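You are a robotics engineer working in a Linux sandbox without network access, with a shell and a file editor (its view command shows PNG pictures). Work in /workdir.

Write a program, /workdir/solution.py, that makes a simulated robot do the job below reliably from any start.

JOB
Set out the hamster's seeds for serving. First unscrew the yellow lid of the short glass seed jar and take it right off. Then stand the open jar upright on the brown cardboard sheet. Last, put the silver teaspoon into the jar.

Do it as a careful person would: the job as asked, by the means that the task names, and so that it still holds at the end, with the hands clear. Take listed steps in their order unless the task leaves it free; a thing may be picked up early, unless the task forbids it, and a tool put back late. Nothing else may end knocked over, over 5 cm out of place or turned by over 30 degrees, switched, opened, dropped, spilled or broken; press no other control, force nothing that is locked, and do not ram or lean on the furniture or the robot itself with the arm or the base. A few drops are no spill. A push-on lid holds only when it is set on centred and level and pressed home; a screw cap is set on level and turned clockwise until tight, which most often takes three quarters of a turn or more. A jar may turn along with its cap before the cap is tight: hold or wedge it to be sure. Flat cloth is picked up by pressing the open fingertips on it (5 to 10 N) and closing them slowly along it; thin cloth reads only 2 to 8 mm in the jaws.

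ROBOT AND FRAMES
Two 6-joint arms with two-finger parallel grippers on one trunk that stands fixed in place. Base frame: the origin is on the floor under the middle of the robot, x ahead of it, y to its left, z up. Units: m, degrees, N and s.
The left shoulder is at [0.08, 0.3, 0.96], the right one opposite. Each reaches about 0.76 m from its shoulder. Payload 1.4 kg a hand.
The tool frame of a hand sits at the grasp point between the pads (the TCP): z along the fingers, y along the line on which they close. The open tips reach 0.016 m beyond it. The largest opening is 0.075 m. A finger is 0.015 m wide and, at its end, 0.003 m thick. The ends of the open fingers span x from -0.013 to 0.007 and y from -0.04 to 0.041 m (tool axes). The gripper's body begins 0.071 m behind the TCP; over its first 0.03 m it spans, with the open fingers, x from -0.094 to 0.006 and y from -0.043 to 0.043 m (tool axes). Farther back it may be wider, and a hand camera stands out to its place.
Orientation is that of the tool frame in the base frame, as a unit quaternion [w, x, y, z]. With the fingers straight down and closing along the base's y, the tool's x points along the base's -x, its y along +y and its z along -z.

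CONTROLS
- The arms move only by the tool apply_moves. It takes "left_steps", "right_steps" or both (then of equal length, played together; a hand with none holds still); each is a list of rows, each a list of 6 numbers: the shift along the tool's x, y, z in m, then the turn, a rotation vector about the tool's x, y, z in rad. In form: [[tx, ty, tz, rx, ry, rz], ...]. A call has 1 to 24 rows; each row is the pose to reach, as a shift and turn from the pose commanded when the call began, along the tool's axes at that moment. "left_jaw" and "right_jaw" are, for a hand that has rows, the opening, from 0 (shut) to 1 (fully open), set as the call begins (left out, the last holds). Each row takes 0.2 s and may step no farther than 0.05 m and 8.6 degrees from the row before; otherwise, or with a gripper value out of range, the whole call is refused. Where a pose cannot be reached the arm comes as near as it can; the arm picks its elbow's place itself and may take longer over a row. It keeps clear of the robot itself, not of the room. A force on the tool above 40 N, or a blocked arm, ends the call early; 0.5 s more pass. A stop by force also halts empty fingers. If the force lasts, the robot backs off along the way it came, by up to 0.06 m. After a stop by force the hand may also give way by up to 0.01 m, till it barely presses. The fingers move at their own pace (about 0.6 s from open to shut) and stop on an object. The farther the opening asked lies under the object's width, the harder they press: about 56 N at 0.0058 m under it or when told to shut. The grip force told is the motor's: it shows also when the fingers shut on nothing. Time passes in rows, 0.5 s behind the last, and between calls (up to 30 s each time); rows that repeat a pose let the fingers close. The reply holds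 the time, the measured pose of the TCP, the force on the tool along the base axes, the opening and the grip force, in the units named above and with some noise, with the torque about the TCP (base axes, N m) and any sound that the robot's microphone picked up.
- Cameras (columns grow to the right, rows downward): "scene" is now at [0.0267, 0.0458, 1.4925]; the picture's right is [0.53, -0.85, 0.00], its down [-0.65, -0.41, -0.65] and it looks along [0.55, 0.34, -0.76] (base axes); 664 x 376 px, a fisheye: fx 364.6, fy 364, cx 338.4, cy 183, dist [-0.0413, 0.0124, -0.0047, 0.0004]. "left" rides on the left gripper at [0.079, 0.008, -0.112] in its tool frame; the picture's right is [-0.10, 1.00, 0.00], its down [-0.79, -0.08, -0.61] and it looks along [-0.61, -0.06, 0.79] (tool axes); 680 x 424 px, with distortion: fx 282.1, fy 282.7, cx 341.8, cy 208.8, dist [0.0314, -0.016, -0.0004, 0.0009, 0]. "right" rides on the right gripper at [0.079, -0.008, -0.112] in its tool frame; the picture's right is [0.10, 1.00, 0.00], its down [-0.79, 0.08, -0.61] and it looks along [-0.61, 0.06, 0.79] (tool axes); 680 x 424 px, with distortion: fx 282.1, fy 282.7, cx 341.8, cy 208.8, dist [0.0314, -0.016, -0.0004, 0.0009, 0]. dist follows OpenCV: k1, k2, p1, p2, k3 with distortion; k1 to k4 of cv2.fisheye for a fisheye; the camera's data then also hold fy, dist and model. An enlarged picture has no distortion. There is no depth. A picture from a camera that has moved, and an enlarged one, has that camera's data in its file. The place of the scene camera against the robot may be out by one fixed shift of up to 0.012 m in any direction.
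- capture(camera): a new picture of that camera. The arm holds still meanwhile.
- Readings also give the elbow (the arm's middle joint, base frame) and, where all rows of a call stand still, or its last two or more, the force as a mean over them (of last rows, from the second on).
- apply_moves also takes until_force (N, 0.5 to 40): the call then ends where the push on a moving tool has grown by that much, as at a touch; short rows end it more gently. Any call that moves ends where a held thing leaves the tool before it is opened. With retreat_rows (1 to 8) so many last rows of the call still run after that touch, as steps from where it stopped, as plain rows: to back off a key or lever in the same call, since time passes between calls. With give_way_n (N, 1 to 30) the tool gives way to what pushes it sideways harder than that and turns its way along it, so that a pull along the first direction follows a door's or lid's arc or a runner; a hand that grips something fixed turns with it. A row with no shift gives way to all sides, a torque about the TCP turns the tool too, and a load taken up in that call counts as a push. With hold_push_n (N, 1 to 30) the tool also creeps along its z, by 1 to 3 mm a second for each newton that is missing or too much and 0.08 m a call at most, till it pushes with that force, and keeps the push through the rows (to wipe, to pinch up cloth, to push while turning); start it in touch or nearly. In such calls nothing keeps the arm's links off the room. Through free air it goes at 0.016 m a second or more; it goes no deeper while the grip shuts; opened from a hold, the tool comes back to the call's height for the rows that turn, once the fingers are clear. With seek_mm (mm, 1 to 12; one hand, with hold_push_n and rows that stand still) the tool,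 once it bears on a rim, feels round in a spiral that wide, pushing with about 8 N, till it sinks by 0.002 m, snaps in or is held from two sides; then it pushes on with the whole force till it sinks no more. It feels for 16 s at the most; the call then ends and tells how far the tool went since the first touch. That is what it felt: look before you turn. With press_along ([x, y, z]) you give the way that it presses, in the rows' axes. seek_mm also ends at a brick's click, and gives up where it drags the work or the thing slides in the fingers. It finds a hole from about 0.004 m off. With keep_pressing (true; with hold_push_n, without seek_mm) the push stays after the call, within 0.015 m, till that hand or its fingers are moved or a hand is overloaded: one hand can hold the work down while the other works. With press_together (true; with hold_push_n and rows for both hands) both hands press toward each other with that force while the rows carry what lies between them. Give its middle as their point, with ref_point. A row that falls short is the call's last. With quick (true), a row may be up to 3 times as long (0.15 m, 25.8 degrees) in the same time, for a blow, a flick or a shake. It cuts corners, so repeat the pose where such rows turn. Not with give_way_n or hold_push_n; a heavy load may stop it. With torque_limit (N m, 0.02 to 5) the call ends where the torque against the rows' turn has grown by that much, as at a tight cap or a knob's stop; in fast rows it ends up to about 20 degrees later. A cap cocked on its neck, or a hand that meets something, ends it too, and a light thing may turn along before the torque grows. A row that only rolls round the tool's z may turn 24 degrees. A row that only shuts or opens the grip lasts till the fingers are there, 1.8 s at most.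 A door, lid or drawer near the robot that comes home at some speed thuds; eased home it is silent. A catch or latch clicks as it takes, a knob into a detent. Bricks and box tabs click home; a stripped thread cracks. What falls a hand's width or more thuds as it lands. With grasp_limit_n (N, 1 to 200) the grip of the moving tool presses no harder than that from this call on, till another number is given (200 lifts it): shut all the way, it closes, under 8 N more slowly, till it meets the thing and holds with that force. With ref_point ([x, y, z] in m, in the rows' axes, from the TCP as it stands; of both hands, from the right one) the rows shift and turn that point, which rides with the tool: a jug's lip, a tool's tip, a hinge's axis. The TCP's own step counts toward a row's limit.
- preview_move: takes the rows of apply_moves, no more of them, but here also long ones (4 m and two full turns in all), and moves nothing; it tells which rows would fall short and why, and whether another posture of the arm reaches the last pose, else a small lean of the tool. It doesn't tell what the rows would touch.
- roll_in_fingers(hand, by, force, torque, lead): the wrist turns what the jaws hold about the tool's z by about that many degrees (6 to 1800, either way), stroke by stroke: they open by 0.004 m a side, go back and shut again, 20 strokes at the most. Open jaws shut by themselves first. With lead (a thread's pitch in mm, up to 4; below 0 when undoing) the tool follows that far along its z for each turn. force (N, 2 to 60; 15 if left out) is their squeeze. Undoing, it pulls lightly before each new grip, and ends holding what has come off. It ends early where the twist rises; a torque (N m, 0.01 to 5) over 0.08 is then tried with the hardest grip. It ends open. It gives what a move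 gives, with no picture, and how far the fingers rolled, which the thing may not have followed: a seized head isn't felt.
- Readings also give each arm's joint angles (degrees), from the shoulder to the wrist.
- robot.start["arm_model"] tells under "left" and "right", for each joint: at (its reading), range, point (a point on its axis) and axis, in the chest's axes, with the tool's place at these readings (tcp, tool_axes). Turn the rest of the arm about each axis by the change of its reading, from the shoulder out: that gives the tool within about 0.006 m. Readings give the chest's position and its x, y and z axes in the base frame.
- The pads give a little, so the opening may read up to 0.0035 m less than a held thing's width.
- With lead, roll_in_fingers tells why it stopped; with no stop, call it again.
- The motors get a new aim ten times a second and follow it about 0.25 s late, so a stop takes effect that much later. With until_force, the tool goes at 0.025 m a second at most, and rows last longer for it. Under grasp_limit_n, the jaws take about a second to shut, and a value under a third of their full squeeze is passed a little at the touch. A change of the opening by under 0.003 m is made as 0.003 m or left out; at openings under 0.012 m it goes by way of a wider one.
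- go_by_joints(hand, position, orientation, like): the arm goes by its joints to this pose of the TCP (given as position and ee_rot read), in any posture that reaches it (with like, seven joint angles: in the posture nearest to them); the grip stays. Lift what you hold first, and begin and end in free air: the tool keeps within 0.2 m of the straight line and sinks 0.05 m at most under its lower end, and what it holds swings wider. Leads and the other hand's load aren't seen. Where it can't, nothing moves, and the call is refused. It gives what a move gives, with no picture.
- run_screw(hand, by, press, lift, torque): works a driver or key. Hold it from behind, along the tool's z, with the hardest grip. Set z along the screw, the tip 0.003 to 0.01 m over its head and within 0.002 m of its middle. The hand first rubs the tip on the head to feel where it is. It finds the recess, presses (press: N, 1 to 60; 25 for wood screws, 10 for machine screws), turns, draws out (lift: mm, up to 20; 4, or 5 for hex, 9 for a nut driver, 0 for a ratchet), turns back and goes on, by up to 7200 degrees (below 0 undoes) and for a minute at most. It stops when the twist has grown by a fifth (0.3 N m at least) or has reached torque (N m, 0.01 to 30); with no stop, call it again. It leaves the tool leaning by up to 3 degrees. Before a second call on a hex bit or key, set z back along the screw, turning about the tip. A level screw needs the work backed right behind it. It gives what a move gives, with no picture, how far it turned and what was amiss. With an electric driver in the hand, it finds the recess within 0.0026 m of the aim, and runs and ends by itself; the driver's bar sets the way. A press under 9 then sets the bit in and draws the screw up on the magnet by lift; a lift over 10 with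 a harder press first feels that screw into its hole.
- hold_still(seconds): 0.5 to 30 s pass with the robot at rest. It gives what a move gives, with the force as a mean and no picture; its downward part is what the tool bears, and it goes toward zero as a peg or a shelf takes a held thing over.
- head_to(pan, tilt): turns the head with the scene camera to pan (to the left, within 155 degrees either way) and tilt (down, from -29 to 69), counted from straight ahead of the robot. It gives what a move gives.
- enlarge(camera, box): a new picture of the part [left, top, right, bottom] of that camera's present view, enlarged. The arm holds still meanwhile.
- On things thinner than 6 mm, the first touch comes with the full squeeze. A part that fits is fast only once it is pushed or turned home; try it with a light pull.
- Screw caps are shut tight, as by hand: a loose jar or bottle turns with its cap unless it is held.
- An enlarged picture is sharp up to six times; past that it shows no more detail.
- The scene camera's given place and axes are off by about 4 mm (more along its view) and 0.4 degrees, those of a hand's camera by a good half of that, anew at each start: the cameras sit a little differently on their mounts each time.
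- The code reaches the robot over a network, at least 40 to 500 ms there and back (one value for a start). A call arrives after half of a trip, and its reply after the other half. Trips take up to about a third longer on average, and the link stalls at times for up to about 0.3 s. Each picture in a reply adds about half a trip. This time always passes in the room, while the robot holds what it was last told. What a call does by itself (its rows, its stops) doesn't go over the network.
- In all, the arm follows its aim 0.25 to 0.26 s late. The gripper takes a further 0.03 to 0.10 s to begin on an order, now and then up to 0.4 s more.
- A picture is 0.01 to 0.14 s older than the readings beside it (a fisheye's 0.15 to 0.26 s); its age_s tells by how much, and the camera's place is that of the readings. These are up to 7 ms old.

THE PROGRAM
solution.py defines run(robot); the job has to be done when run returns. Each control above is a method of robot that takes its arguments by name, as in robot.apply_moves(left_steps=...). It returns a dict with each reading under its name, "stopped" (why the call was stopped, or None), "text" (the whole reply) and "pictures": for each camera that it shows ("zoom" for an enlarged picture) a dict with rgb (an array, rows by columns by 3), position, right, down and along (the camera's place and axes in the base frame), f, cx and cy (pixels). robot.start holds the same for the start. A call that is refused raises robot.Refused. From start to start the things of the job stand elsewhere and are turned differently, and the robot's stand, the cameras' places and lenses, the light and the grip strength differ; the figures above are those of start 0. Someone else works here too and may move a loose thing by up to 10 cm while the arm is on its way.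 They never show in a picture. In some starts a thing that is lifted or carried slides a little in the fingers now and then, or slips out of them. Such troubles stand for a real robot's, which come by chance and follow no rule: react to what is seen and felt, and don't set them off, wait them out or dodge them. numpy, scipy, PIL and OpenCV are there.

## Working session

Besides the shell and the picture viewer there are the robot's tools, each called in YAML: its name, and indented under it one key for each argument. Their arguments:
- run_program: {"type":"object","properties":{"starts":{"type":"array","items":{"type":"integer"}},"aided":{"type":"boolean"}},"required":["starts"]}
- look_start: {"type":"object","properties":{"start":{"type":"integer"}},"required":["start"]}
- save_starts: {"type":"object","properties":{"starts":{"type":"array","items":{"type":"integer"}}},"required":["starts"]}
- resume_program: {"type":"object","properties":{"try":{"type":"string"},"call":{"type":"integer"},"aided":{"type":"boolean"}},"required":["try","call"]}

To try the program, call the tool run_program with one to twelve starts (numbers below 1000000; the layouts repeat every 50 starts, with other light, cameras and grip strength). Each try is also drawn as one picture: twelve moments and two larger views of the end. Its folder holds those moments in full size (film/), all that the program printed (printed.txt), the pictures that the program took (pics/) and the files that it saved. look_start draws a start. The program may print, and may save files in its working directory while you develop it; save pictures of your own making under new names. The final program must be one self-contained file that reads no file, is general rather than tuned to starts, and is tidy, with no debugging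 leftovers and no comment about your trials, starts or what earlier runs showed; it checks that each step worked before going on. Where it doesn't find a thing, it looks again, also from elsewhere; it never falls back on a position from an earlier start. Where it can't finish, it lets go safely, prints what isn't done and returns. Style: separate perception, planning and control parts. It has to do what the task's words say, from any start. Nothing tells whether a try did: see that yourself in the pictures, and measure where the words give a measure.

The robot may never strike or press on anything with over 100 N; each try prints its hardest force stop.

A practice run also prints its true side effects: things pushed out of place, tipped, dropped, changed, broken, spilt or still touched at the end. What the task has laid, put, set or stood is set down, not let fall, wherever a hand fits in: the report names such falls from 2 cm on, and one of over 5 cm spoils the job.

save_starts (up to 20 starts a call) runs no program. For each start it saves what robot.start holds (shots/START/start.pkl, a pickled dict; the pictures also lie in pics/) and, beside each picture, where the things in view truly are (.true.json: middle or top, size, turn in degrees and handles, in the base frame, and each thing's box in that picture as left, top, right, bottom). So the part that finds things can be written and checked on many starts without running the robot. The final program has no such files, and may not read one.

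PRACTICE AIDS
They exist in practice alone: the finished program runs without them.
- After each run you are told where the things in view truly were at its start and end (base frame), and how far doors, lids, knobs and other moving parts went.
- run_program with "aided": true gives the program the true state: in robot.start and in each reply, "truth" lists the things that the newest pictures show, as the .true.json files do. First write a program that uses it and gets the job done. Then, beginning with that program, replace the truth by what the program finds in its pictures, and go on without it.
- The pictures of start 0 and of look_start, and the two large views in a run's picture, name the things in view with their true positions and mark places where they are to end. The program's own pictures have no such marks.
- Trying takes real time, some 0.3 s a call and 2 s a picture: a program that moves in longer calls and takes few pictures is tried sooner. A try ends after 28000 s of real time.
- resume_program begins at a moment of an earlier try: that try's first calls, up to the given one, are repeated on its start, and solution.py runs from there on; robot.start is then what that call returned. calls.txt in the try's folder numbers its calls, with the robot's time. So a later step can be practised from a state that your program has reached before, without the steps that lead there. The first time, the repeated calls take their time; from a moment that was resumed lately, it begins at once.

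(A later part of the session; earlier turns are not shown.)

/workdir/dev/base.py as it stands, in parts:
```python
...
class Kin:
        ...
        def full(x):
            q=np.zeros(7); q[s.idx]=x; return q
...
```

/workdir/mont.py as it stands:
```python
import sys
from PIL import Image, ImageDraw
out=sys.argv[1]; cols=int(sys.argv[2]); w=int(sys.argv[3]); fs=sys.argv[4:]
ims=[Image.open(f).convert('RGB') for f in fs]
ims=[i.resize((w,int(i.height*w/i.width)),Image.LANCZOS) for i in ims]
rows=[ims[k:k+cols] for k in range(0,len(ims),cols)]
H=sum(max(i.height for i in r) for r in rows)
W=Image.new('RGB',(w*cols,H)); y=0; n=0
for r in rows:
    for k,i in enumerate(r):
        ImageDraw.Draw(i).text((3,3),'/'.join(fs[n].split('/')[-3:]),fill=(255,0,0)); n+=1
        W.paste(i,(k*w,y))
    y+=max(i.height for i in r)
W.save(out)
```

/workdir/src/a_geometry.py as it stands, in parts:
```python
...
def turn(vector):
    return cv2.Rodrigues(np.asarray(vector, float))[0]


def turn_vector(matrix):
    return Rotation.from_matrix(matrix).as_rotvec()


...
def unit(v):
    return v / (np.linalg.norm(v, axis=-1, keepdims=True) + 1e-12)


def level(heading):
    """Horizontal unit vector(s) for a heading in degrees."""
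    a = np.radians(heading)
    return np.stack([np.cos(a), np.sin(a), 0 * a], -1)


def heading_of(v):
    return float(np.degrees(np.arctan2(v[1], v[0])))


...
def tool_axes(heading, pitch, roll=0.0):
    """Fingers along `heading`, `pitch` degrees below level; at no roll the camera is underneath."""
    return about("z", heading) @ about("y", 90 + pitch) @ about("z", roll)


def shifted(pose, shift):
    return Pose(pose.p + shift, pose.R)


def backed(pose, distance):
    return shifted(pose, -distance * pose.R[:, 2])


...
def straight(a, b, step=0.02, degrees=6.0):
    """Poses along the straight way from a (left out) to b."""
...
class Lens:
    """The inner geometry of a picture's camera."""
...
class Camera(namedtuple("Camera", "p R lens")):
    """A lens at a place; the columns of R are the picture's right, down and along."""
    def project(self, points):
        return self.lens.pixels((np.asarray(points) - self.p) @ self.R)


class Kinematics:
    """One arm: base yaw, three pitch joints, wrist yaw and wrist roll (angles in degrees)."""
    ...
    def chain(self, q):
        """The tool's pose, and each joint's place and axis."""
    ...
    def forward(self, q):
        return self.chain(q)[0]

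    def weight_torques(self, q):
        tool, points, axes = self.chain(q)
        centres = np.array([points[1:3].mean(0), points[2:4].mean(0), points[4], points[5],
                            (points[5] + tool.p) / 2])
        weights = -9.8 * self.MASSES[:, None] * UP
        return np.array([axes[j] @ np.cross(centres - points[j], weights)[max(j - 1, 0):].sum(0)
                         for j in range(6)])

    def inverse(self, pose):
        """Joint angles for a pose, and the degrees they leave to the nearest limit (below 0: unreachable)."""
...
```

```bash
cd /workdir; cat > src/b_model.py <<'E'


# ======================================================================= shape of the robot

def box(xs, ys, zs):
    return np.array(list(itertools.product(xs, ys, zs)))


def hand_parts(opening):
    """Convex parts of a gripper, as corner points in its tool frame."""
    parts = [box((-0.094, 0.007), (-0.05, 0.05), (-0.1, -0.061))]
    for side in (-1, 1):
        inner = side * opening / 2
        parts.append(np.vstack([box((-0.011, 0.006), (inner, inner + side * 0.003), (0.016,)),
                                box((-0.062, 0.006), (inner, inner + side * 0.03), (-0.07, -0.06))]))
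    return parts


def hand_balls(opening):
    """Balls (x, y, z, radius) in the tool frame that cover a gripper, its camera and its wrist."""
    balls = [(0.079, 0, -0.112, 0.02), (0.04, 0, -0.122, 0.012), (-0.044, 0, -0.115, 0.036),
             (-0.044, 0, -0.167, 0.04)]
    balls += [(x, y, -0.078, 0.014) for x in (-0.082, -0.044, -0.005) for y in (-0.036, 0, 0.036)]
    for side in (-1, 1):
        for z, xs, thick in ((0.012, (-0.008, 0.003), 0.004), (-0.012, (-0.02, 0.001), 0.01),
                             (-0.036, (-0.038, -0.018, 0.001), 0.019), (-0.06, (-0.058, -0.03, 0.001), 0.028)):
            balls += [(x, side * (opening / 2 + y), z, 0.004) for x in xs for y in {0.003, thick - 0.002}]
    return np.array(balls)


def arm_balls(kinematics, q):
    """Balls (x, y, z, radius) in the base frame that cover an arm's links."""
    points = kinematics.chain(q)[1]
    centres = np.vstack([np.linspace(points[1], points[2], 8), np.linspace(points[2], points[3], 8)])
    radii = np.r_[np.linspace(0.04, 0.055, 8), np.linspace(0.055, 0.045, 8)]
    return np.vstack([np.c_[centres, radii], [*points[4], 0.04]])


def placed(pose, points):
    """Points (or balls) given in a pose's frame, in the base frame."""
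    return np.concatenate([points[..., :3] @ pose.R.T + pose.p, points[..., 3:]], -1)


# ======================================================================= estimation

class Belief:
    """One Gaussian over the robot's calibration errors and the places of the things."""

    def __init__(self):
        self.x, self.P, self.index = np.zeros(0), np.zeros((0, 0)), {}

    def __getitem__(self, name):
        return self.x[self.index[name]]

    def __contains__(self, name):
        return name in self.index

    def having(self, x):
        other = Belief()
        other.x, other.P, other.index = x, self.P, self.index
        return other

    def reset(self, name, mean, spread):
        if name not in self.index:
            self.index[name] = len(self.x) + np.arange(len(mean))
            self.x, self.P = np.pad(self.x, (0, len(mean))), np.pad(self.P, (0, len(mean)))
        i = self.index[name]
        self.x[i], self.P[i], self.P[:, i] = mean, 0, 0
        self.P[i, i] = np.square(spread)

    def loosen(self, name, spread, keep=1.0):
        """Let an entry drift: it keeps that share of its value and gains that much spread."""
        i = self.index[name]
        self.x[i] *= keep
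        self.P[i] *= keep
        self.P[:, i] *= keep
        self.P[i, i] += np.square(spread)

    def slopes(self, function, names):
        """The value of function(belief) and its derivatives by the named entries."""
        value = function(self)
        slopes = np.zeros((len(value), len(self.x)))
        for i in np.concatenate([self.index[name] for name in set(names)]):
            x = self.x.copy()
            x[i] += 1e-5
            slopes[:, i] = (function(self.having(x)) - value) / 1e-5
        return value, slopes

    def solved(self, slopes, misfit, noise):
        """Mean and covariance after measuring slopes @ (x - mean) = misfit."""
        gain = np.linalg.solve(slopes @ self.P @ slopes.T + noise, slopes @ self.P).T
        P = self.P - gain @ slopes @ self.P
        return self.x + gain @ misfit, (P + P.T) / 2

    def require(self, function, names, spread):
        """Take in that function(belief) is zero, give or take spread."""
        value, slopes = self.slopes(function, names)
        self.x, self.P = self.solved(slopes, -value, np.diag(np.square(spread) * np.ones(len(value))))


def nudged(pose, error):
    return Pose(pose.p + error[:3], turn(error[3:]) @ pose.R)


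class ArmModel:
    """Relates an arm's readings to where its tool truly is: joint offsets, sag and a local rest."""

    OFFSET_SPREAD = np.radians([0.8, 0.8, 0.8, 2.5, 2.0, 1.5])
    SAG = np.radians([0.0, 0.08, 0.08, 0.6, 0.6, 0.6])
    MOUNT_SPREAD = np.array([0.0012] * 3 + [0.0025] * 3)
    REST_SPREAD = np.array([0.0015] * 3 + [0.005] * 3)

    def __init__(self, name, kinematics, belief):
        self.kinematics = kinematics
        self.names = self.offsets, self.sag, self.rest, self.mount = [
            f"{name} {part}" for part in ("offsets", "sag", "rest", "mount")]
        belief.reset(self.offsets, np.zeros(6), self.OFFSET_SPREAD)
        belief.reset(self.sag, np.ones(6), np.full(6, 0.5))
        belief.reset(self.rest, np.zeros(6), self.REST_SPREAD)
        belief.reset(self.mount, np.zeros(6), self.MOUNT_SPREAD)

    def joint_errors(self, belief, torques):
        return np.degrees(belief[self.offsets] + belief[self.sag] * self.SAG * torques)

    def corrector(self, q, read):
        """A function from a belief to the true pose of the tool for these readings."""
        torques, ideal = self.kinematics.weight_torques(q), self.kinematics.forward(q)

        def true_pose(belief):
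            bent = self.kinematics.forward(q + self.joint_errors(belief, torques))
            return nudged(Pose(read.p + bent.p - ideal.p, bent.R @ ideal.R.T @ read.R), belief[self.rest])
        return true_pose

    def joints_for(self, belief, pose):
        """The joint readings at which the tool truly has this pose, and their slack to the limits."""
        q, slack = self.kinematics.inverse(nudged(pose, -belief[self.rest]))
        q = q - self.joint_errors(belief, self.kinematics.weight_torques(q))
        low, high = self.kinematics.limits.T
        return q, min(slack, (q - low).min(), (high - q).min())

    def travelled(self, belief, degrees):
        keep = np.exp(-degrees / 60)
        belief.loosen(self.rest, self.REST_SPREAD * np.sqrt(1 - keep ** 2), keep)
E
cat > src/c_perception.py <<'E'


# ======================================================================= perception

def sample(image, pixels, outside=0.0):
    pixels = np.asarray(pixels, np.float32)
    flat = pixels.reshape(-1, pixels.shape[-2], 2)
    values = cv2.remap(image, flat[..., 0], flat[..., 1], cv2.INTER_LINEAR, borderValue=[outside] * 3)
    return values.reshape(pixels.shape[:-1] + image.shape[2:])


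def ramp(x, low, high):
    return np.clip((x - low) / (high - low), 0, 1)


def disc(radius):
    return cv2.getStructuringElement(cv2.MORPH_ELLIPSE, (2 * int(radius) + 1,) * 2)


def blobs(mask, least):
    """The connected patches of a mask with at least so many cells, largest first."""
    count, labels, stats, _ = cv2.connectedComponentsWithStats(mask.astype(np.uint8), connectivity=4)
    order = sorted(range(1, count), key=lambda i: -stats[i, cv2.CC_STAT_AREA])
    return [labels == i for i in order if stats[i, cv2.CC_STAT_AREA] >= least]


class View:
    """A picture with its colours balanced, its camera as a function of the belief, and what the robot hides."""

    def __init__(self, picture, correct, names):
        self.lens, self.names = Lens(picture), list(names)
        axes = np.array([picture["right"], picture["down"], picture["along"]]).T
        self.told = Pose(np.asarray(picture["position"], float), Rotation.from_matrix(axes).as_matrix())
        self.correct = correct
        rgb = cv2.GaussianBlur(picture["rgb"].astype(np.float32), (0, 0), 0.7)
        palest = rgb.min(2)
        self.rgb = rgb / np.maximum(np.median(rgb[palest >= np.percentile(palest, 88)], axis=0), 40)
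        self.open = np.ones(palest.shape, np.float32)

    def camera(self, belief):
        return Camera(*self.correct(belief, self.told), self.lens)

    def hide(self, camera, parts=(), balls=()):
        """Mark convex parts and balls (in the camera's frame of reference) as blocking the view."""
        for corners in parts:
            edges = np.concatenate([np.linspace(a, b, 4) for a, b in itertools.combinations(corners, 2)])
            edges = edges[(edges - camera.p) @ camera.R[:, 2] > 0.01]
            if len(edges) > 2:
                hull = cv2.convexHull(np.clip(camera.project(edges), -3000, 3000).astype(np.int32))
                cv2.fillConvexPoly(self.open, hull, 0)
                cv2.polylines(self.open, [hull], True, 0, 9)
        for ball in balls:
            ray = ball[:3] - camera.p
            if unit(ray) @ camera.R[:, 2] > 0.4 and np.linalg.norm(ray) > 2 * ball[3]:
                middle, rim = camera.project([ball[:3], ball[:3] + unit(np.cross(ray, camera.R[:, 1])) * ball[3]])
                cv2.circle(self.open, tuple(int(v) for v in middle), int(np.linalg.norm(rim - middle)) + 3, 0, -1)


def yellowness(rgb):
    red, green, blue = np.moveaxis(rgb, -1, 0)
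    return ramp((red - blue) / (red + blue + 0.1), 0.42, 0.55) * ramp(green / (red + 0.01), 0.45, 0.55) \
        * ramp(red, 0.18, 0.28)


def tanness(rgb):
    red, green, blue = np.moveaxis(rgb, -1, 0)
    return ramp((red - blue) / (red + blue + 0.1), 0.08, 0.16) * ramp(red, 0.35, 0.5) * ramp(red - green, -0.03, 0.0)


def paleness(rgb):
    return ramp(rgb.min(-1), 0.5, 0.75)


def ring(radius, z, degrees):
    return radius * level(degrees) + z * UP


class Outline:
    """The visible border of a thing. `curves` gives, in the thing's frame, lines of points
    and a point on their inner side; `member` is 1 on the thing; `contrast` drops across its border."""

    least_drop, least_share, searched = 0.12, 0.45, True

    def trace(self, belief, camera):
        """Border points in the thing's frame, their pixels and the outward normals in the picture."""
        pose = self.pose(belief)
        points, pixels, normals = [], [], []
        for line, inner in self.curves((camera.p - pose.p) @ pose.R):
            seen = camera.project(placed(pose, line))
            tangent = unit(np.gradient(seen, axis=0))
            normal = tangent[:, ::-1] * [1, -1]
            inward = camera.project(placed(pose, line + 0.002 * unit(inner - line))) - seen
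            ahead = unit(placed(pose, line) - camera.p) @ camera.R[:, 2] > 0.55
            points.append(line[ahead])
            pixels.append(seen[ahead])
            normals.append((normal * -np.sign((normal * inward).sum(1, keepdims=True)))[ahead])
        return [np.concatenate(v) for v in (points, pixels, normals)]


class LidOutline(Outline):
    name, names = "jar", ["jar", "table"]
    member = staticmethod(yellowness)

    @staticmethod
    def pose(belief):
        return Pose(belief["jar"] + belief["table"][2] * UP, np.eye(3))

    @staticmethod
    def contrast(rgb):
        return rgb[..., 0] - 2 * rgb[..., 2]

    @staticmethod
    def curves(eye):
        facing, middle = heading_of(eye), (LID_BOTTOM + LID_TOP) / 2 * UP
        half = np.degrees(np.arccos(min(LID_RADIUS / (np.hypot(*eye[:2]) + 1e-9), 1)))
        near = facing + np.linspace(-0.88, 0.88, 20) * half
        far = facing + 180 + np.linspace(-0.92, 0.92, 24) * (180 - half)
        curves = [(ring(LID_RADIUS, LID_TOP, far if eye[2] > LID_TOP else near), middle)]
        if half > 25:
            curves.append((ring(LID_RADIUS, LID_BOTTOM, near), middle))
            curves += [(np.linspace(ring(LID_RADIUS, LID_BOTTOM + 0.003, side), ring(LID_RADIUS, LID_TOP - 0.003, side), 8),
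                        middle) for side in (facing - half, facing + half)]
        return curves


class SheetOutline(Outline):
    name, names = "sheet", ["sheet", "table"]
    member = staticmethod(tanness)
    least_drop = 0.08

    @staticmethod
    def pose(belief):
        x, y, yaw = belief["sheet"]
        return Pose(np.array([x, y, belief["table"][2] + SHEET_THICKNESS]), turn(yaw * UP))

    @staticmethod
    def contrast(rgb):
        return rgb[..., 0] - rgb[..., 2]

    @staticmethod
    def curves(eye):
        corners = np.array([[1, 1, 0], [1, -1, 0], [-1, -1, 0], [-1, 1, 0], [1, 1, 0]]) * at(SHEET_SIZE / 2, 0)
        if eye[2] < 0.2 * np.linalg.norm(eye):
            return []
        return [(np.linspace(a, b, 18)[1:-1], np.zeros(3)) for a, b in zip(corners, corners[1:])]


class EdgeOutline(Outline):
    """The table's near edge. The belief holds its x straight ahead of the robot, its slant and its height."""

    name, names = "table", ["table"]
    member = staticmethod(paleness)
    least_share, searched = 0.3, False

    def __init__(self, span):
        self.span = span

    @staticmethod
    def pose(belief):
        x, slant, z = belief["table"]
        return Pose(np.array([x, 0.0, z]), turn(slant * UP))

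    @staticmethod
    def contrast(rgb):
        return rgb.min(-1)

    def curves(self, eye):
        line = np.linspace([0, self.span[0], 0], [0, self.span[1], 0], 60)
        return [(line, line + [0.01, 0, 0])] if eye[2] > 0.04 else []


def best_shift(view, member, pixels, normals, reach):
    """The shift of an outline in the picture at which it best borders on its colour."""
    steps = np.arange(-reach, reach + 1, max(1.0, reach / 20))
    shifts = np.stack(np.meshgrid(steps, steps), -1).reshape(-1, 1, 2)
    depth = 2.5 + reach / 15
    inside, outside = (pixels + shifts + side * depth * normals for side in (-1, 1))
    score = ((sample(member, inside) - sample(member, outside)) * sample(view.open, outside)).mean(1)
    return shifts[np.argmax(score - 0.02 * np.linalg.norm(shifts[:, 0], axis=1) / reach), 0]


def find_edges(view, outline, member, pixels, normals, window):
    """How far out along each normal the border lies, whether it was found, and whether it was in view."""
    steps = np.arange(-window - 1, window + 1.1, 0.25)
    track = pixels[:, None] + normals[:, None] * steps[:, None]
    profile = outline.contrast(sample(view.rgb, track))
    drop = profile[:, :-8] - profile[:, 8:]
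    on_thing = sample(member, track[:, 4:-4] - 2 * normals[:, None])
    best = np.argmax(drop * on_thing, axis=1)
    rows = np.arange(len(best))
    near = np.clip(best[:, None] + np.arange(-5, 6), 0, drop.shape[1] - 1)
    weight = np.maximum(drop[rows[:, None], near] - 0.6 * drop[rows, best, None], 1e-9)
    offsets = (steps[4:-4][near] * weight).sum(1) / weight.sum(1)
    visible = sample(view.open, track[:, len(steps) // 2 - 8:len(steps) // 2 + 9]).min(1) > 0.9
    found = (visible & (drop[rows, best] > outline.least_drop) & (on_thing[rows, best] > 0.4)
             & (best > 0) & (best < drop.shape[1] - 1))
    return offsets, found, visible


def fit_outlines(belief, view, outlines):
    """Fit the belief to the borders seen in a picture. Returns the fitted belief, how far that is from the
    old one (in standard deviations), and for each thing the share of its border that was met (None: out of view)."""
    members = {o.name: o.member(view.rgb).astype(np.float32) for o in outlines}
    guess, P, shares, surprise = belief.having(belief.x.copy()), belief.P, {}, 0.0
    for stage, window in enumerate((7, 6, 4, 3, 2.5)):
        camera, blocks, shares = view.camera(guess), [], {o.name: None for o in outlines}
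        eyes = {o.name: (camera.p - o.pose(guess).p) @ o.pose(guess).R for o in outlines}
        traces = [(o, *o.trace(guess, camera)) for o in outlines if o.curves(eyes[o.name])]
        traces = [t for t in traces if len(t[1]) >= 8]
        if not traces:
            break

        def outward(b):
            eye = view.camera(b)
            return np.concatenate([(eye.project(placed(o.pose(b), points)) * normals).sum(1)
                                   for o, points, _, normals in traces])
        slopes = guess.slopes(outward, view.names + [n for o in outlines for n in o.names])[1]
        for (outline, _, pixels, normals), rows in zip(traces, np.split(slopes, np.cumsum([len(t[1]) for t in traces]))):
            doubt = np.sqrt(((rows @ P) * rows).sum(1)).mean()
            shift, width = np.zeros(2), window
            if outline.searched and stage == 0:
                shift = best_shift(view, members[outline.name], pixels, normals, np.clip(3.5 * doubt, 12, 70))
            elif not outline.searched:
                if stage == 0:
                    continue
                width = np.clip(3 * doubt, window, 25)
            offsets, found, visible = find_edges(view, outline, members[outline.name], pixels + shift, normals, width)
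            if visible.sum() < max(8, 0.3 * len(visible) * outline.searched):
                continue
            shares[outline.name] = (found & (np.abs(offsets) < 1.5)).sum() / visible.sum()
            if found.sum() >= max(6, outline.least_share * visible.sum()):
                blocks.append((rows[found], (offsets + normals @ shift)[found]))
        if not blocks:
            break
        rows, offsets = (np.concatenate(v) for v in zip(*blocks))
        group = np.concatenate([np.full(len(b[1]), i) for i, b in enumerate(blocks)])
        misfit, scale = offsets + rows @ (guess.x - belief.x), np.ones(len(offsets))
        for _ in range(4):
            noise = np.diag(scale * 1.2 ** 2) + 0.5 ** 2 * (group[:, None] == group)
            x, P = belief.solved(rows, misfit, noise)
            scale = 1 + ((misfit - rows @ (x - belief.x)) / (window / 3)) ** 4
        guess = belief.having(x)
        surprise = np.sqrt(max((x - belief.x) @ np.linalg.pinv(belief.P, 1e-12, True) @ (x - belief.x), 0))
    guess.P = P
    return guess, surprise, shares
E
cat > /tmp/t.py <<'E'
import pickle,time
for f in 'a_geometry b_model c_perception'.split(): exec(open(f'src/{f}.py').read())
np.set_printoptions(precision=2,suppress=True,linewidth=200)
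def draw(view,b,outs,name):
    im=np.clip(view.rgb*220,0,255).astype(np.uint8); im[view.open<.5]=im[view.open<.5]//2+np.uint8([0,50,0]); cam=view.camera(b)
    for o in outs:
        if o.curves((cam.p-o.pose(b).p)@o.pose(b).R):
            for u in o.trace(b,cam)[1]: cv2.circle(im,tuple(int(round(v)) for v in u),1,(255,0,0),-1)
    cv2.imwrite(name,im[...,::-1])
for s in[14,7,27]:
    D=pickle.load(open(f'runs/005_start{s}/log.pkl','rb')); T=D['truth']; b=Belief()
    M={h:ArmModel(h,Kinematics(D['start']['arm_model'][h],np.array(D['start']['chest position'])),b) for h in HANDS}
    b.reset('scene',np.zeros(6),[.006]*3+[.005]*3); b.reset('table',[.32,0,.75],[.02,.03,.01])
    tj=np.array(T['seed jar']['centre'][:2]); tc=np.array(T['cardboard offcut']['centre'][:2])
    b.reset('jar',[*tj,0],[.02,.02,.0003]); b.reset('sheet',[*tc,np.radians(T['cardboard offcut']['yaw'])],[.02,.02,.1])
    outs=[LidOutline(),SheetOutline(),EdgeOutline((-.17,.5))]
    for i,e in enumerate(D['log']):
        h=e['hand']; t=time.time()
        if h=='scene': v=View(e['pic'],lambda b,c:nudged(c,b['scene']),['scene'])
        else:
            m=M[h]; m.travelled(b,60); w,x,y,z=e['rot']; read=Pose(np.array(e['p']),Rotation.from_quat([x,y,z,w]).as_matrix())
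            f=m.corrector(np.array(e['q'])[m.kinematics.real],read)
            def cor(b,c,f=f,m=m,read=read):
                tp=f(b); loc=nudged(Pose((c.p-read.p)@read.R,read.R.T@c.R),b[m.mount]); return Pose(tp.p+tp.R@loc.p,tp.R@loc.R)
            v=View(e['pic'],cor,m.names); v.hide(Camera(*v.told,v.lens),[placed(read,p) for p in hand_parts(.075)])
            before=f(b)
        g,sur,sh=fit_outlines(b,v,outs); b.x,b.P=g.x,g.P
        draw(v,b,outs,f'/tmp/g{s}_{i:02d}.png')
        if s==14 or i%7==0: print(s,h[0],round(sur,1),{k:None if x is None else round(float(x),2) for k,x in sh.items()},'' if h=='scene' else np.array(gap(before,f(b)))*[1000,1],(b['jar'][:2]-tj)*1000,(b['sheet'][:2]-tc)*1000,(b['table']-[.32,0,.75])*1000,round(time.time()-t,2))
    for h in HANDS: print(np.degrees(b[M[h].offsets]),b[M[h].sag],b[M[h].mount]*1000)
    print(b['scene']*1000)
E
python3 /tmp/t.py; python3 mont.py /tmp/a.png 3 640 /tmp/g14_00.png /tmp/g14_01.png /tmp/g14_05.png /tmp/g14_15.png /tmp/g14_17.png /tmp/g14_19.png
```

```text
14 s 0.7 {'jar': 0.9, 'sheet': 1.0, 'table': 0.96}  [-0.72  9.08] [0.84 8.06] [ 1.79  0.06 -0.79] 0.16
14 l 1.7 {'jar': 0.87, 'sheet': 1.0, 'table': 1.0} [8.47 2.62] [2.43 3.2 ] [3.85 2.24] [ 4.51 -0.53 -1.4 ] 0.13
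14 l 1.8 {'jar': 0.55, 'sheet': 1.0, 'table': 1.0} [2.56 0.76] [3.68 2.56] [4.84 2.29] [ 4.87 -1.78 -3.07] 0.13
14 l 1.4 {'jar': 0.95, 'sheet': 1.0, 'table': 1.0} [1.53 0.33] [2.89 3.07] [3.84 2.53] [ 4.16 -1.42 -3.53] 0.13
14 l 0.8 {'jar': 0.87, 'sheet': 1.0, 'table': 1.0} [1.35 0.21] [2.75 3.09] [3.55 2.6 ] [ 3.88 -1.19 -3.58] 0.13
14 l 1.3 {'jar': 0.8, 'sheet': 1.0, 'table': None} [0.46 0.44] [2.12 3.35] [2.97 2.65] [ 3.31 -0.79 -3.88] 0.13
14 l 0.4 {'jar': 0.98, 'sheet': 1.0, 'table': None} [0.28 0.1 ] [2.08 3.33] [2.91 2.63] [ 3.25 -0.73 -4.13] 0.13
14 l 0.9 {'jar': 0.98, 'sheet': 1.0, 'table': 1.0} [1.13 0.08] [1.96 3.68] [2.72 3.03] [ 3.08 -0.71 -4.05] 0.13
14 l 1.1 {'jar': 0.98, 'sheet': 1.0, 'table': 1.0} [0.92 0.19] [1.94 3.37] [2.67 2.65] [ 3.02 -0.62 -4.27] 0.13
14 l 2.2 {'jar': 0.8, 'sheet': 1.0, 'table': None} [2.87 0.43] [1.28 3.55] [1.81 2.8 ] [ 2.26  0.07 -4.44] 0.13
14 l 1.2 {'jar': 1.0, 'sheet': 1.0, 'table': 1.0} [1.29 0.19] [1.15 3.56] [1.7  2.73] [ 2.16  0.05 -4.41] 0.14
14 l 0.7 {'jar': 0.6, 'sheet': 1.0, 'table': 1.0} [0.52 0.09] [1.06 3.22] [1.51 2.36] [ 1.99  0.24 -4.25] 0.13
14 l 1.3 {'jar': 0.73, 'sheet': 1.0, 'table': None} [1.25 0.28] [0.9  3.34] [1.35 2.36] [ 1.88  0.46 -4.25] 0.13
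14 l 0.9 {'jar': 0.98, 'sheet': 1.0, 'table': 1.0} [1.21 0.05] [0.96 3.29] [1.34 2.3 ] [ 1.84  0.59 -4.33] 0.15
14 l 1.1 {'jar': 0.5, 'sheet': 1.0, 'table': 1.0} [1.23 0.26] [0.75 2.94] [1.06 1.87] [ 1.61  0.83 -4.24] 0.13
14 r 2.5 {'jar': 0.77, 'sheet': 1.0, 'table': 1.0} [7.16 3.91] [-1.63  1.1 ] [-0.56  0.27] [-0.44 -2.68 -5.18] 0.14
14 r 3.4 {'jar': 0.73, 'sheet': 1.0, 'table': 1.0} [6.42 1.02] [-3.91 -2.  ] [-2.33 -2.25] [-2.72 -6.01 -5.  ] 0.14
14 r 2.1 {'jar': 0.59, 'sheet': 1.0, 'table': 0.78} [2.73 0.3 ] [-5.04 -2.87] [-3.15 -2.92] [-3.69 -7.86 -3.86] 0.14
14 r 2.2 {'jar': 0.7, 'sheet': 1.0, 'table': 1.0} [3.24 0.26] [-5.99 -3.75] [-3.87 -3.59] [-4.61 -9.41 -3.67] 0.14
14 r 1.7 {'jar': 0.75, 'sheet': 1.0, 'table': 1.0} [2.94 0.25] [-6.61 -4.34] [-4.3 -4.1] [ -5.12 -10.3   -3.53] 0.15
14 r 1.8 {'jar': 0.82, 'sheet': 1.0, 'table': 1.0} [2.76 0.26] [-7.27 -4.97] [-4.76 -4.58] [ -5.72 -11.4   -3.2 ] 0.15
14 r 1.5 {'jar': 0.78, 'sheet': 1.0, 'table': None} [2.38 0.13] [-7.35 -5.1 ] [-4.81 -4.65] [ -5.77 -11.42  -3.23] 0.13
14 r 1.5 {'jar': 0.72, 'sheet': 1.0, 'table': 1.0} [1.27 0.27] [-7.48 -5.2 ] [-4.91 -4.72] [ -5.85 -11.52  -2.71] 0.17
14 r 0.5 {'jar': None, 'sheet': 1.0, 'table': 1.0} [0.64 0.06] [-7.44 -5.21] [-4.88 -4.77] [ -5.8  -11.39  -2.68] 0.13
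14 r 0.9 {'jar': 0.78, 'sheet': 1.0, 'table': None} [0.87 0.2 ] [-7.5  -5.25] [-4.93 -4.85] [ -5.82 -11.37  -2.64] 0.14
14 r 1.2 {'jar': 0.68, 'sheet': 1.0, 'table': 0.73} [1.83 0.11] [-7.35 -5.19] [-4.84 -4.75] [ -5.74 -11.26  -2.73] 0.24
14 r 0.6 {'jar': 0.75, 'sheet': 1.0, 'table': 1.0} [0.62 0.1 ] [-7.34 -5.29] [-4.88 -4.82] [ -5.78 -11.27  -2.73] 0.14
14 r 1.6 {'jar': 0.77, 'sheet': 1.0, 'table': 0.97} [1.87 0.25] [-7.21 -5.16] [-4.78 -4.76] [ -5.6  -10.82  -2.6 ] 0.14
14 r 1.3 {'jar': 0.85, 'sheet': 1.0, 'table': 1.0} [1.33 0.25] [-7.12 -5.25] [-4.76 -4.79] [ -5.58 -10.75  -2.75] 0.13
[ 0.75 -1.06  0.24 -0.26  1.26  1.58] [1.   0.74 0.99 0.91 0.91 1.  ] [ 1.71 -0.81 -1.23 -2.81 -1.95  0.25]
[-1.89  0.53 -0.3   3.07 -1.41  1.38] [1.   0.49 0.99 0.79 0.84 1.  ] [-2.47  0.1   1.78  0.05 -0.14  0.25]
[ -6.35  -8.59   2.67  -3.12   4.02 -11.28]
7 s 0.6 {'jar': 0.08, 'sheet': 1.0, 'table': 1.0}  [0. 0.] [-5.86 -4.36] [-4.49  1.93 -1.83] 0.2
7 l 0.9 {'jar': 0.87, 'sheet': 1.0, 'table': 1.0} [0.87 0.1 ] [-9.68  1.58] [-10.02   2.49] [-9.74  0.87 -0.41] 0.15
7 l 0.6 {'jar': 1.0, 'sheet': 1.0, 'table': 1.0} [0.66 0.1 ] [-10.06   1.42] [-10.56   1.95] [-10.07   0.85   0.56] 0.14
7 r 0.8 {'jar': None, 'sheet': 1.0, 'table': 1.0} [0.72 0.19] [-6.23  3.72] [-8.39  4.8 ] [-6.6   8.34  1.05] 0.15
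7 r 0.7 {'jar': 0.95, 'sheet': 1.0, 'table': 0.8} [0.75 0.13] [-4.92  3.57] [-7.55  5.15] [-5.46 11.08  0.71] 0.15
[-1.08 -0.39 -0.33  2.05 -1.    0.69] [1.   0.89 0.95 0.82 0.79 1.03] [-0.61  0.73  1.63 -2.73  1.42 -0.53]
[-0.23 -1.01  0.34 -0.1  -2.14 -0.51] [1.   0.83 1.03 0.5  0.88 1.05] [ 0.33  0.    0.08 -1.58 -0.1  -0.09]
[-1.11  5.27  4.52 -0.24  1.06  8.9 ]
27 s 1.2 {'jar': 0.98, 'sheet': 1.0, 'table': 1.0}  [-11.57  -7.54] [-8.96 -8.26] [-8.72 -6.4  -3.44] 0.15
27 l 0.8 {'jar': 0.93, 'sheet': 1.0, 'table': 1.0} [0.53 0.06] [ 6.28 -8.04] [ 8.59 -6.71] [ 6.8  -9.59 -4.47] 0.13
27 l 1.1 {'jar': 0.82, 'sheet': 1.0, 'table': 1.0} [1.   0.21] [ 7.34 -8.  ] [ 9.72 -7.1 ] [  8.23 -10.03  -4.6 ] 0.43
27 r 0.9 {'jar': 0.69, 'sheet': 1.0, 'table': None} [1.24 0.06] [ 7.13 -6.78] [ 9.54 -6.09] [ 8.55 -9.82 -2.63] 0.14
27 r 0.9 {'jar': 0.91, 'sheet': 1.0, 'table': 1.0} [0.79 0.22] [ 7.79 -6.42] [10.   -5.84] [ 9.18 -8.64 -2.22] 0.14
[-0.01 -0.96 -0.23 -3.47 -2.03 -1.04] [1.   1.06 0.96 0.74 0.89 1.  ] [-0.62 -0.29 -0.08 -2.81 -1.76  0.3 ]
[-1.29 -0.53 -0.08 -1.44 -1.09  0.16] [1.   0.71 0.97 0.67 0.86 0.99] [ 0.12  1.3   0.45 -2.16  1.22 -0.69]
[16.87  5.58  4.25 -0.84 -4.11 -1.48]
```

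View /tmp/a.png

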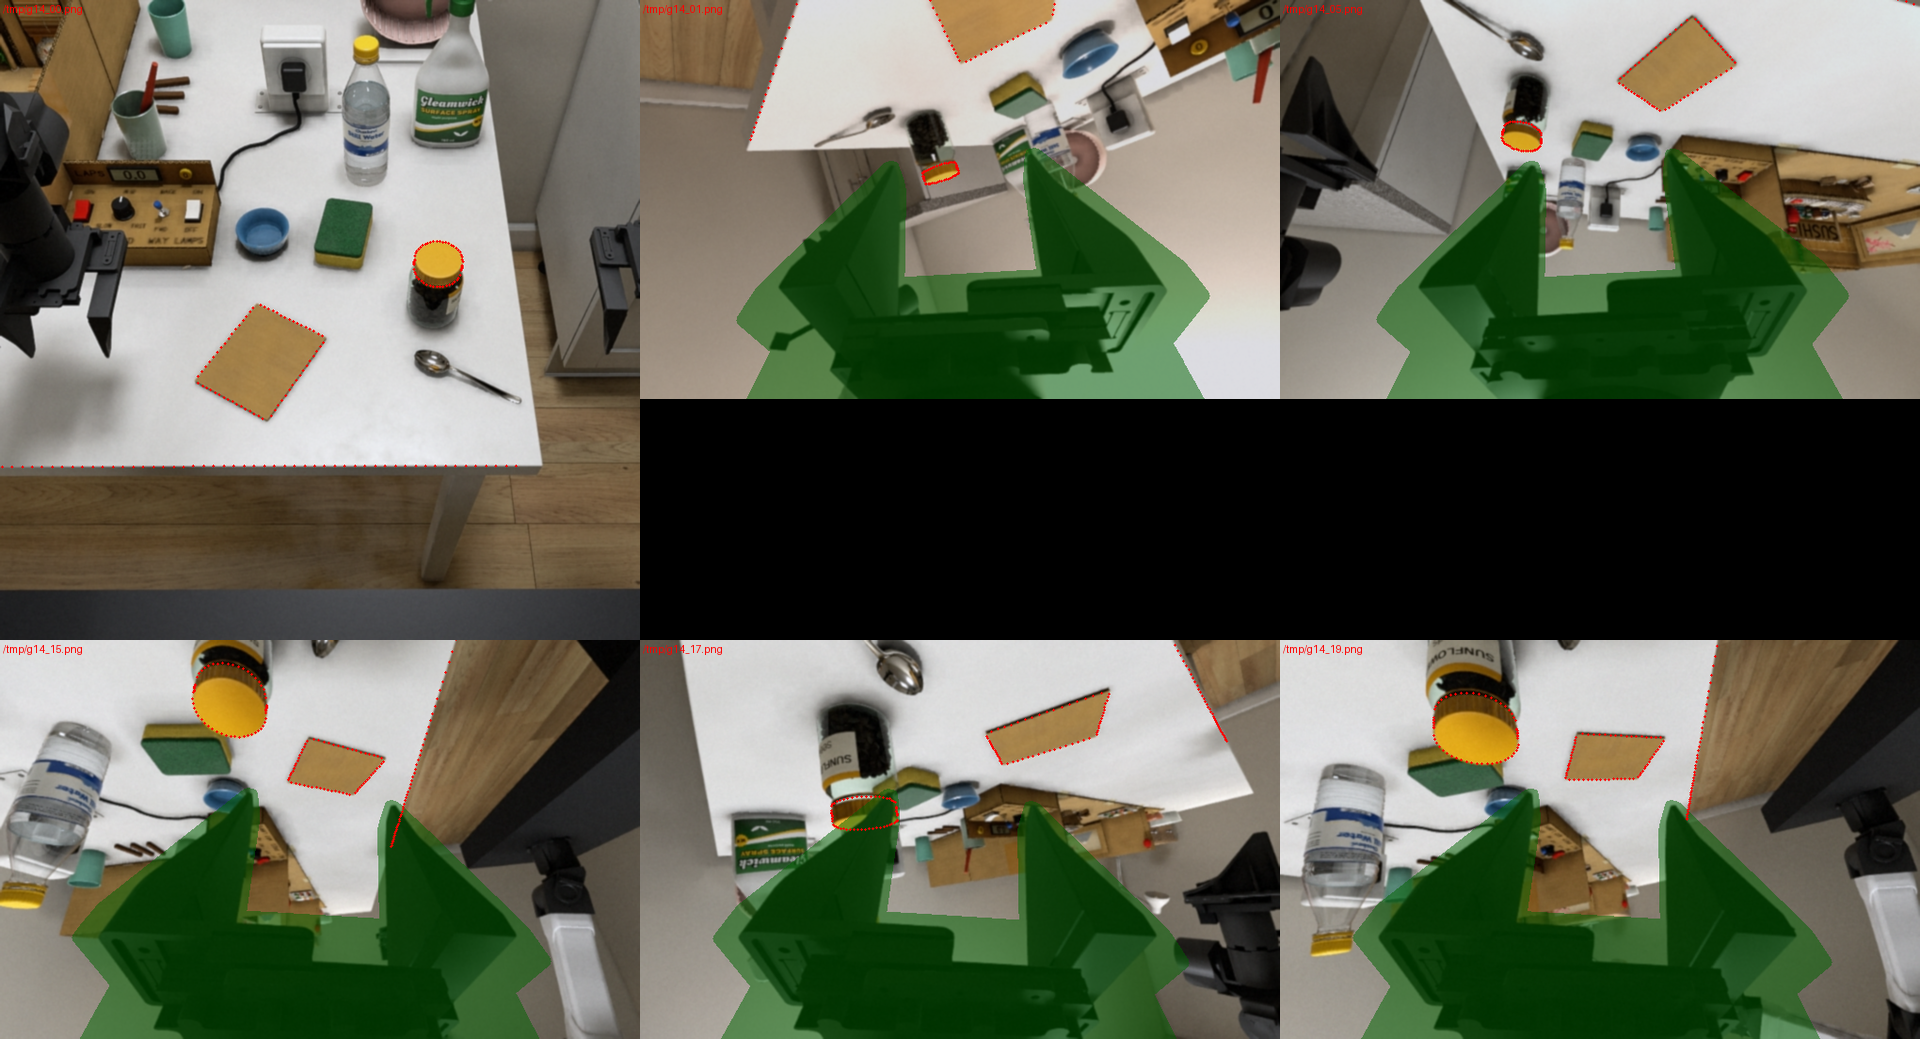

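```bash
cd /workdir; cat > src/e_control.py <<'E'


# ======================================================================= control

class Rig:
    """The robot with its latest readings, moved and looked through in true (believed) coordinates."""

    def __init__(self, robot, belief):
        self.robot, self.belief, self.state = robot, belief, robot.start
        chest = np.array(robot.start["chest position"])
        self.arms = {hand: ArmModel(hand, Kinematics(robot.start["arm_model"][hand], chest), belief)
                     for hand in HANDS}

    def call(self, name, **arguments):
        before = {hand: self.joints(hand) for hand in HANDS}
        reply = getattr(self.robot, name)(**arguments)
        if "left_position" in reply:
            self.state = reply
            for hand in HANDS:
                self.arms[hand].travelled(self.belief, np.abs(self.joints(hand) - before[hand]).max())
        return reply

    # ---- readings

    def joints(self, hand):
        return np.array(self.state[f"{hand}_joint angles"])[self.arms[hand].kinematics.real]

    def reading(self, hand):
        w, x, y, z = self.state[f"{hand}_ee_rot"]
        return Pose(np.array(self.state[f"{hand}_position"]), Rotation.from_quat([x, y, z, w]).as_matrix())

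    def pose(self, hand):
        return self.arms[hand].corrector(self.joints(hand), self.reading(hand))(self.belief)

    def opening(self, hand):
        return self.state[f"{hand}_grip_width"]

    def force(self, hand):
        return np.array(self.state[f"{hand}_contact_force"])

    # ---- pictures

    def hand_view(self, hand):
        picture = self.call("capture", camera=hand)["pictures"][hand]
        arm, read = self.arms[hand], self.reading(hand)
        true_pose = arm.corrector(self.joints(hand), read)

        def correct(belief, told):
            tool = true_pose(belief)
            mounted = nudged(Pose((told.p - read.p) @ read.R, read.R.T @ told.R), belief[arm.mount])
            return Pose(tool.p + tool.R @ mounted.p, tool.R @ mounted.R)
        return self.masked(View(picture, correct, arm.names), own=hand)

    def scene_view(self, box=None):
        if box is None:
            picture = self.call("capture", camera="scene")["pictures"]["scene"]
        else:
            picture = self.call("enlarge", camera="scene", box=[int(v) for v in box])["pictures"]["zoom"]
        return self.masked(View(picture, lambda belief, told: nudged(told, belief["scene"]), ["scene"]))

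    def masked(self, view, own=None):
        camera = view.camera(self.belief)
        for hand in HANDS:
            pose, opening = self.pose(hand), self.opening(hand)
            view.hide(camera, parts=[placed(pose, part) for part in hand_parts(opening)])
            if hand != own:
                view.hide(camera, balls=np.vstack([placed(pose, hand_balls(opening)[:4]),
                                                   arm_balls(self.arms[hand].kinematics, self.joints(hand))]))
        return view

    # ---- moves

    def play(self, hand, postures, rest=1, jaw=None, **options):
        """Move through joint postures; returns why the robot stopped early, if it did."""
        kinematics = self.arms[hand].kinematics
        poses = [kinematics.forward(q) for q in postures]
        poses += poses[-1:] * rest
        origin = kinematics.forward(self.joints(hand))
        if jaw is not None:
            options[f"{hand}_jaw"] = float(np.clip(jaw / JAW_SPAN, 0, 1))
        for first in range(0, len(poses), 24):
            chunk = poses[first:first + 24]
            rows = [np.r_[(pose.p - origin.p) @ origin.R, turn_vector(origin.R.T @ pose.R)].tolist() for pose in chunk]
            stopped = self.call("apply_moves", **{f"{hand}_steps": rows}, **options)["stopped"]
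            if stopped:
                return stopped
            origin = chunk[-1]
        return None

    def slide(self, hand, *goals, step=0.02, degrees=6.0, **options):
        """Move the tool along straight lines through the goals."""
        corners = [self.pose(hand), *goals]
        poses = [pose for a, b in zip(corners, corners[1:]) for pose in straight(a, b, step, degrees)]
        return self.play(hand, [self.arms[hand].joints_for(self.belief, pose)[0] for pose in poses], **options)

    def settle(self, hand, goal, within=0.0012):
        """Take out what friction leaves between the tool and its goal."""
        for _ in range(4):
            distance, angle = gap(self.pose(hand), goal)
            if distance < within and angle < 1.2:
                return
            self.slide(hand, goal, step=0.01)

    def set_jaw(self, hand, opening, force=200.0):
        self.call("apply_moves", **{f"{hand}_steps": [[0.0] * 6] * 2, f"{hand}_jaw": float(opening / JAW_SPAN)},
                  grasp_limit_n=force)
        return self.opening(hand)
E
cat > dev/dbg.py <<'E'

# ---- development hooks
import pickle as _pk
np.set_printoptions(precision=4, suppress=True, linewidth=200)
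_LOG=open('log.txt','w'); _N=[0]
def log(*a): print(*a,file=_LOG,flush=True)
def draw(view,b,outs,tag=''):
    im=np.clip(view.rgb*220,0,255).astype(np.uint8); cam=view.camera(b)
    e=cv2.morphologyEx((view.open<.5).astype(np.uint8),cv2.MORPH_GRADIENT,np.ones((2,2),np.uint8))>0; im[e]=(0,160,0)
    for o in outs:
        if o.curves((cam.p-o.pose(b).p)@o.pose(b).R):
            for u in o.trace(b,cam)[1]: cv2.circle(im,tuple(int(round(v)) for v in np.clip(u,-9,2000)),1,(255,0,0),-1)
    cv2.imwrite(f'v{_N[0]:03d}_{tag}.jpg',im[...,::-1])
_call=Rig.call
_STD=('time_s','left_','right_','chest','head pan')
def _logged(self,name,**k):
    r=_call(self,name,**k); _N[0]+=1
    h='left' if ('left_steps' in k or k.get('hand')=='left') else 'right'
    o={a:(len(v) if a.endswith('steps') else v) for a,v in k.items()}
    if 'left_position' in r:
        extra=[l for l in r['text'].split('\n') if not l.startswith(_STD) and 'joints allow' not in l]
        log(f"  #{_N[0]} {r['time_s']}s {name}",o,'p',self.pose(h).p,'F',r[h+'_contact_force'],'T',r[h+'_torque'],'w',r[h+'_grip_width'],r[h+'_finger_force'],r['stopped'] or '',extra or '')
    return r
Rig.call=_logged
E
cat > dev/e3.py <<'E'
def run(robot):
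    b=Belief(); rig=Rig(robot,b); T={t['name']:t for t in robot.start['truth']}
    ex=T['water dish']['centre'][0]-0.33; ey=T['water dish']['centre'][1]-0.33
    b.reset('scene',np.zeros(6),[.006]*3+[.005]*3); b.reset('table',[ex,0,.75],[.02,.03,.005])
    b.reset('jar',[*T['seed jar']['centre'][:2],0],[.02,.02,.0003]); b.reset('sheet',[*T['cardboard offcut']['centre'][:2],np.radians(T['cardboard offcut']['yaw'])],[.02,.02,.1])
    outs=[LidOutline(),SheetOutline(),EdgeOutline((ey+.03,.5))]
    def look(v,tag,h=None):
        p0=rig.pose(h) if h else None; j0=b['jar'].copy()
        g,sur,sh=fit_outlines(b,v,outs); b.x,b.P=g.x,g.P; draw(v,b,outs,tag)
        log('look',tag,round(sur,1),sh,'jar',b['jar'],'rel change',None if h is None else ((b['jar']-rig.pose(h).p)-(j0-p0.p))*1000)
    def jar(h): return b['jar']+(b['table'][2]+h)*UP
    def scene(tag,P=None,w=55):
        u,v=wide.camera(b).project(jar(.05) if P is None else P); look(rig.scene_view([u-w,v-w,u+w,v+w]),tag)
    rig.slide('left',Pose(np.array([.3,.4,.93]),tool_axes(0,90)),step=.03)
    rig.call('head_to',pan=5,tilt=57); wide=rig.scene_view(); look(wide,'wide')
    scene('all',np.array([.55,.05,.75]),160); scene('jar')
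    # right hand fetches the jar
    hd=heading_of(jar(0)-rig.arms['right'].kinematics.base); R=tool_axes(hd,35)
    grip=lambda:Pose(jar(.055)-.003*level(hd),R)
    rig.slide('right',backed(Pose(grip().p+[0,0,.06],tool_axes(hd,55)),.14),step=.03); look(rig.hand_view('right'),'r_over','right')
    for d in(.085,.05):
        rig.slide('right',backed(grip(),d)); look(rig.hand_view('right'),'r_stand','right')
    rig.settle('right',backed(grip(),.05)); rig.slide('right',grip(),step=.01); rig.settle('right',grip()); look(rig.hand_view('right'),'r_at','right')
    rig.set_jaw('right',0,30); P=rig.pose('right'); log('jar in tool',(jar(.055)-P.p)@P.R); look(rig.hand_view('right'),'r_closed','right')
    spot=np.array([b['table'][0]+.055,ey+.08,P.p[2]]); G=Pose(spot,tool_axes(25,35))
    rig.slide('right',shifted(P,.015*UP),step=.005); rig.call('hold_still',seconds=.5)
    rig.slide('right',shifted(G,.015*UP),step=.015)
    rig.slide('right',shifted(G,-.004*UP),step=.004); rig.call('hold_still',seconds=.5)
    rig.set_jaw('right',.075); P=rig.pose('right'); b.reset('jar',[*(P.p+.003*level(25))[:2],0],[.01,.01,.0003])
    rig.slide('right',backed(P,.07)); look(rig.hand_view('right'),'r_left','right'); scene('moved')
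    rig.slide('right',Pose(np.array([.33,-.3,.93]),tool_axes(0,80)),step=.03)
    # left hand holds
    hd=-22; R=tool_axes(hd,8); hold=lambda:Pose(jar(.026)-.002*level(hd),R)
    rig.slide('left',Pose(np.array([.3,.15,.93]),tool_axes(-30,50)),step=.03); look(rig.hand_view('left'),'l_over','left')
    rig.slide('left',shifted(backed(hold(),.08),.11*UP),step=.03); look(rig.hand_view('left'),'l_high','left')
    for d in(.08,.05):
        rig.slide('left',shifted(hold(),-d*level(hd))); look(rig.hand_view('left'),'l_stand','left')
    rig.settle('left',shifted(hold(),-.05*level(hd))); rig.slide('left',hold(),step=.01); rig.settle('left',hold()); look(rig.hand_view('left'),'l_at','left')
    rig.set_jaw('left',0,200); P=rig.pose('left'); log('jar in tool',(jar(.026)-P.p)@P.R); b.loosen('jar',[.003,.003,0]); scene('held',w=80)
    hd=heading_of(jar(0)-rig.arms['right'].kinematics.base)
    top=lambda h,r:Pose(jar(h),tool_axes(hd,90,r))
    rig.slide('right',Pose(jar(.16)-.04*level(hd),tool_axes(hd,75)),step=.03); look(rig.hand_view('right'),'r_top0','right')
    rig.slide('right',top(.128,0)); look(rig.hand_view('right'),'r_top1','right')
    rig.settle('right',top(.128,0)); rig.slide('right',top(.103,0),step=.008); rig.settle('right',top(.103,0)); look(rig.hand_view('right'),'r_top2','right'); scene('both',w=80)
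    pickle_state=dict(x=b.x,P=b.P,index=b.index); _pk.dump(pickle_state,open('belief.pkl','wb'))
    for i in range(3):
        r=rig.call('roll_in_fingers',hand='right',by=-360,force=40,lead=-3,torque=2.5); rig.hand_view('right'); scene('rolled',w=80)
        log([ (t['name'],t['centre'],t['yaw'],t['tilt']) for t in r['truth'] if 'seed jar' in t['name']], rig.joints('right'))
        if rig.opening('right')<.057: break
    rig.slide('right',shifted(rig.pose('right'),.025*UP),step=.005)
    rig.hand_view('right'); rig.hand_view('left'); scene('end',w=80)
E
cat src/a_*.py src/b_*.py src/c_*.py src/e_*.py dev/dbg.py dev/e3.py > solution.py
```

```text
(no output)
```

run_program:
  starts: [12]
  aided: true

```text
start 12: the program ran to its end; ended at 99 s after 68 calls; force stops 0; side effects: seed jar/cap is still touched; picture: runs/006_start12/film.png
truly, at the start (base frame, m): seed jar middle [0.574, -0.046, 0.799], turned -92.0 degrees; cardboard offcut middle [0.482, 0.267, 0.752], turned 82.0 degrees; teaspoon middle [0.495, 0.092, 0.757], turned -169.0 degrees; seed jar lid middle [0.574, -0.046, 0.844], turned -92.0 degrees; lantern switch middle [0.712, 0.27, 0.798], turned to -11.0 degrees (shut -11.0, open 11.0); speed dial middle [0.712, 0.363, 0.802], turned to 0.0 degrees (shut -120.0, open 120.0); water dish middle [0.7, 0.18, 0.765], turned -90.0 degrees; lap reset button middle [0.764, 0.284, 0.814], slid to -0.0 (shut 0.0, open 0.002); sponge middle [0.7, 0.07, 0.766]
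truly, at the end (base frame, m): seed jar middle [0.439, -0.079, 0.813], turned 7.0 degrees; cardboard offcut middle [0.482, 0.267, 0.752], turned 82.0 degrees; teaspoon middle [0.495, 0.092, 0.757], turned -169.0 degrees; seed jar lid middle [0.44, -0.079, 0.858], turned 7.0 degrees; sponge middle [0.7, 0.07, 0.766]; water dish middle [0.7, 0.18, 0.765], turned -90.0 degrees; water bottle middle [0.83, 0.04, 0.856], turned -90.0 degrees; lid middle [0.83, 0.04, 0.96], turned -90.0 degrees
truly, parts that move: lantern switch turns from -11 (shut) to 11 (open) degrees: -11 at the start, -11 to -11 on the way, -11 at the end; speed dial turns from -120 (shut) to 120 (open) degrees: 0 at the start, 0 to 0 on the way, 0 at the end; lap reset button slides from 0 (shut) to 2 (open) mm: -0 at the start, -0 to -0 on the way, -0 at the end; direction lever turns from -24 (shut) to 24 (open) degrees: -24 at the start, -24 to -24 on the way, -24 at the end; belt switch turns from -11 (shut) to 11 (open) degrees: -11 at the start, -11 to -11 on the way, -11 at the end; spray bottle trigger turns from 0 (shut) to 20 (open) degrees: -0 at the start, -0 to -0 on the way, -0 at the end
```

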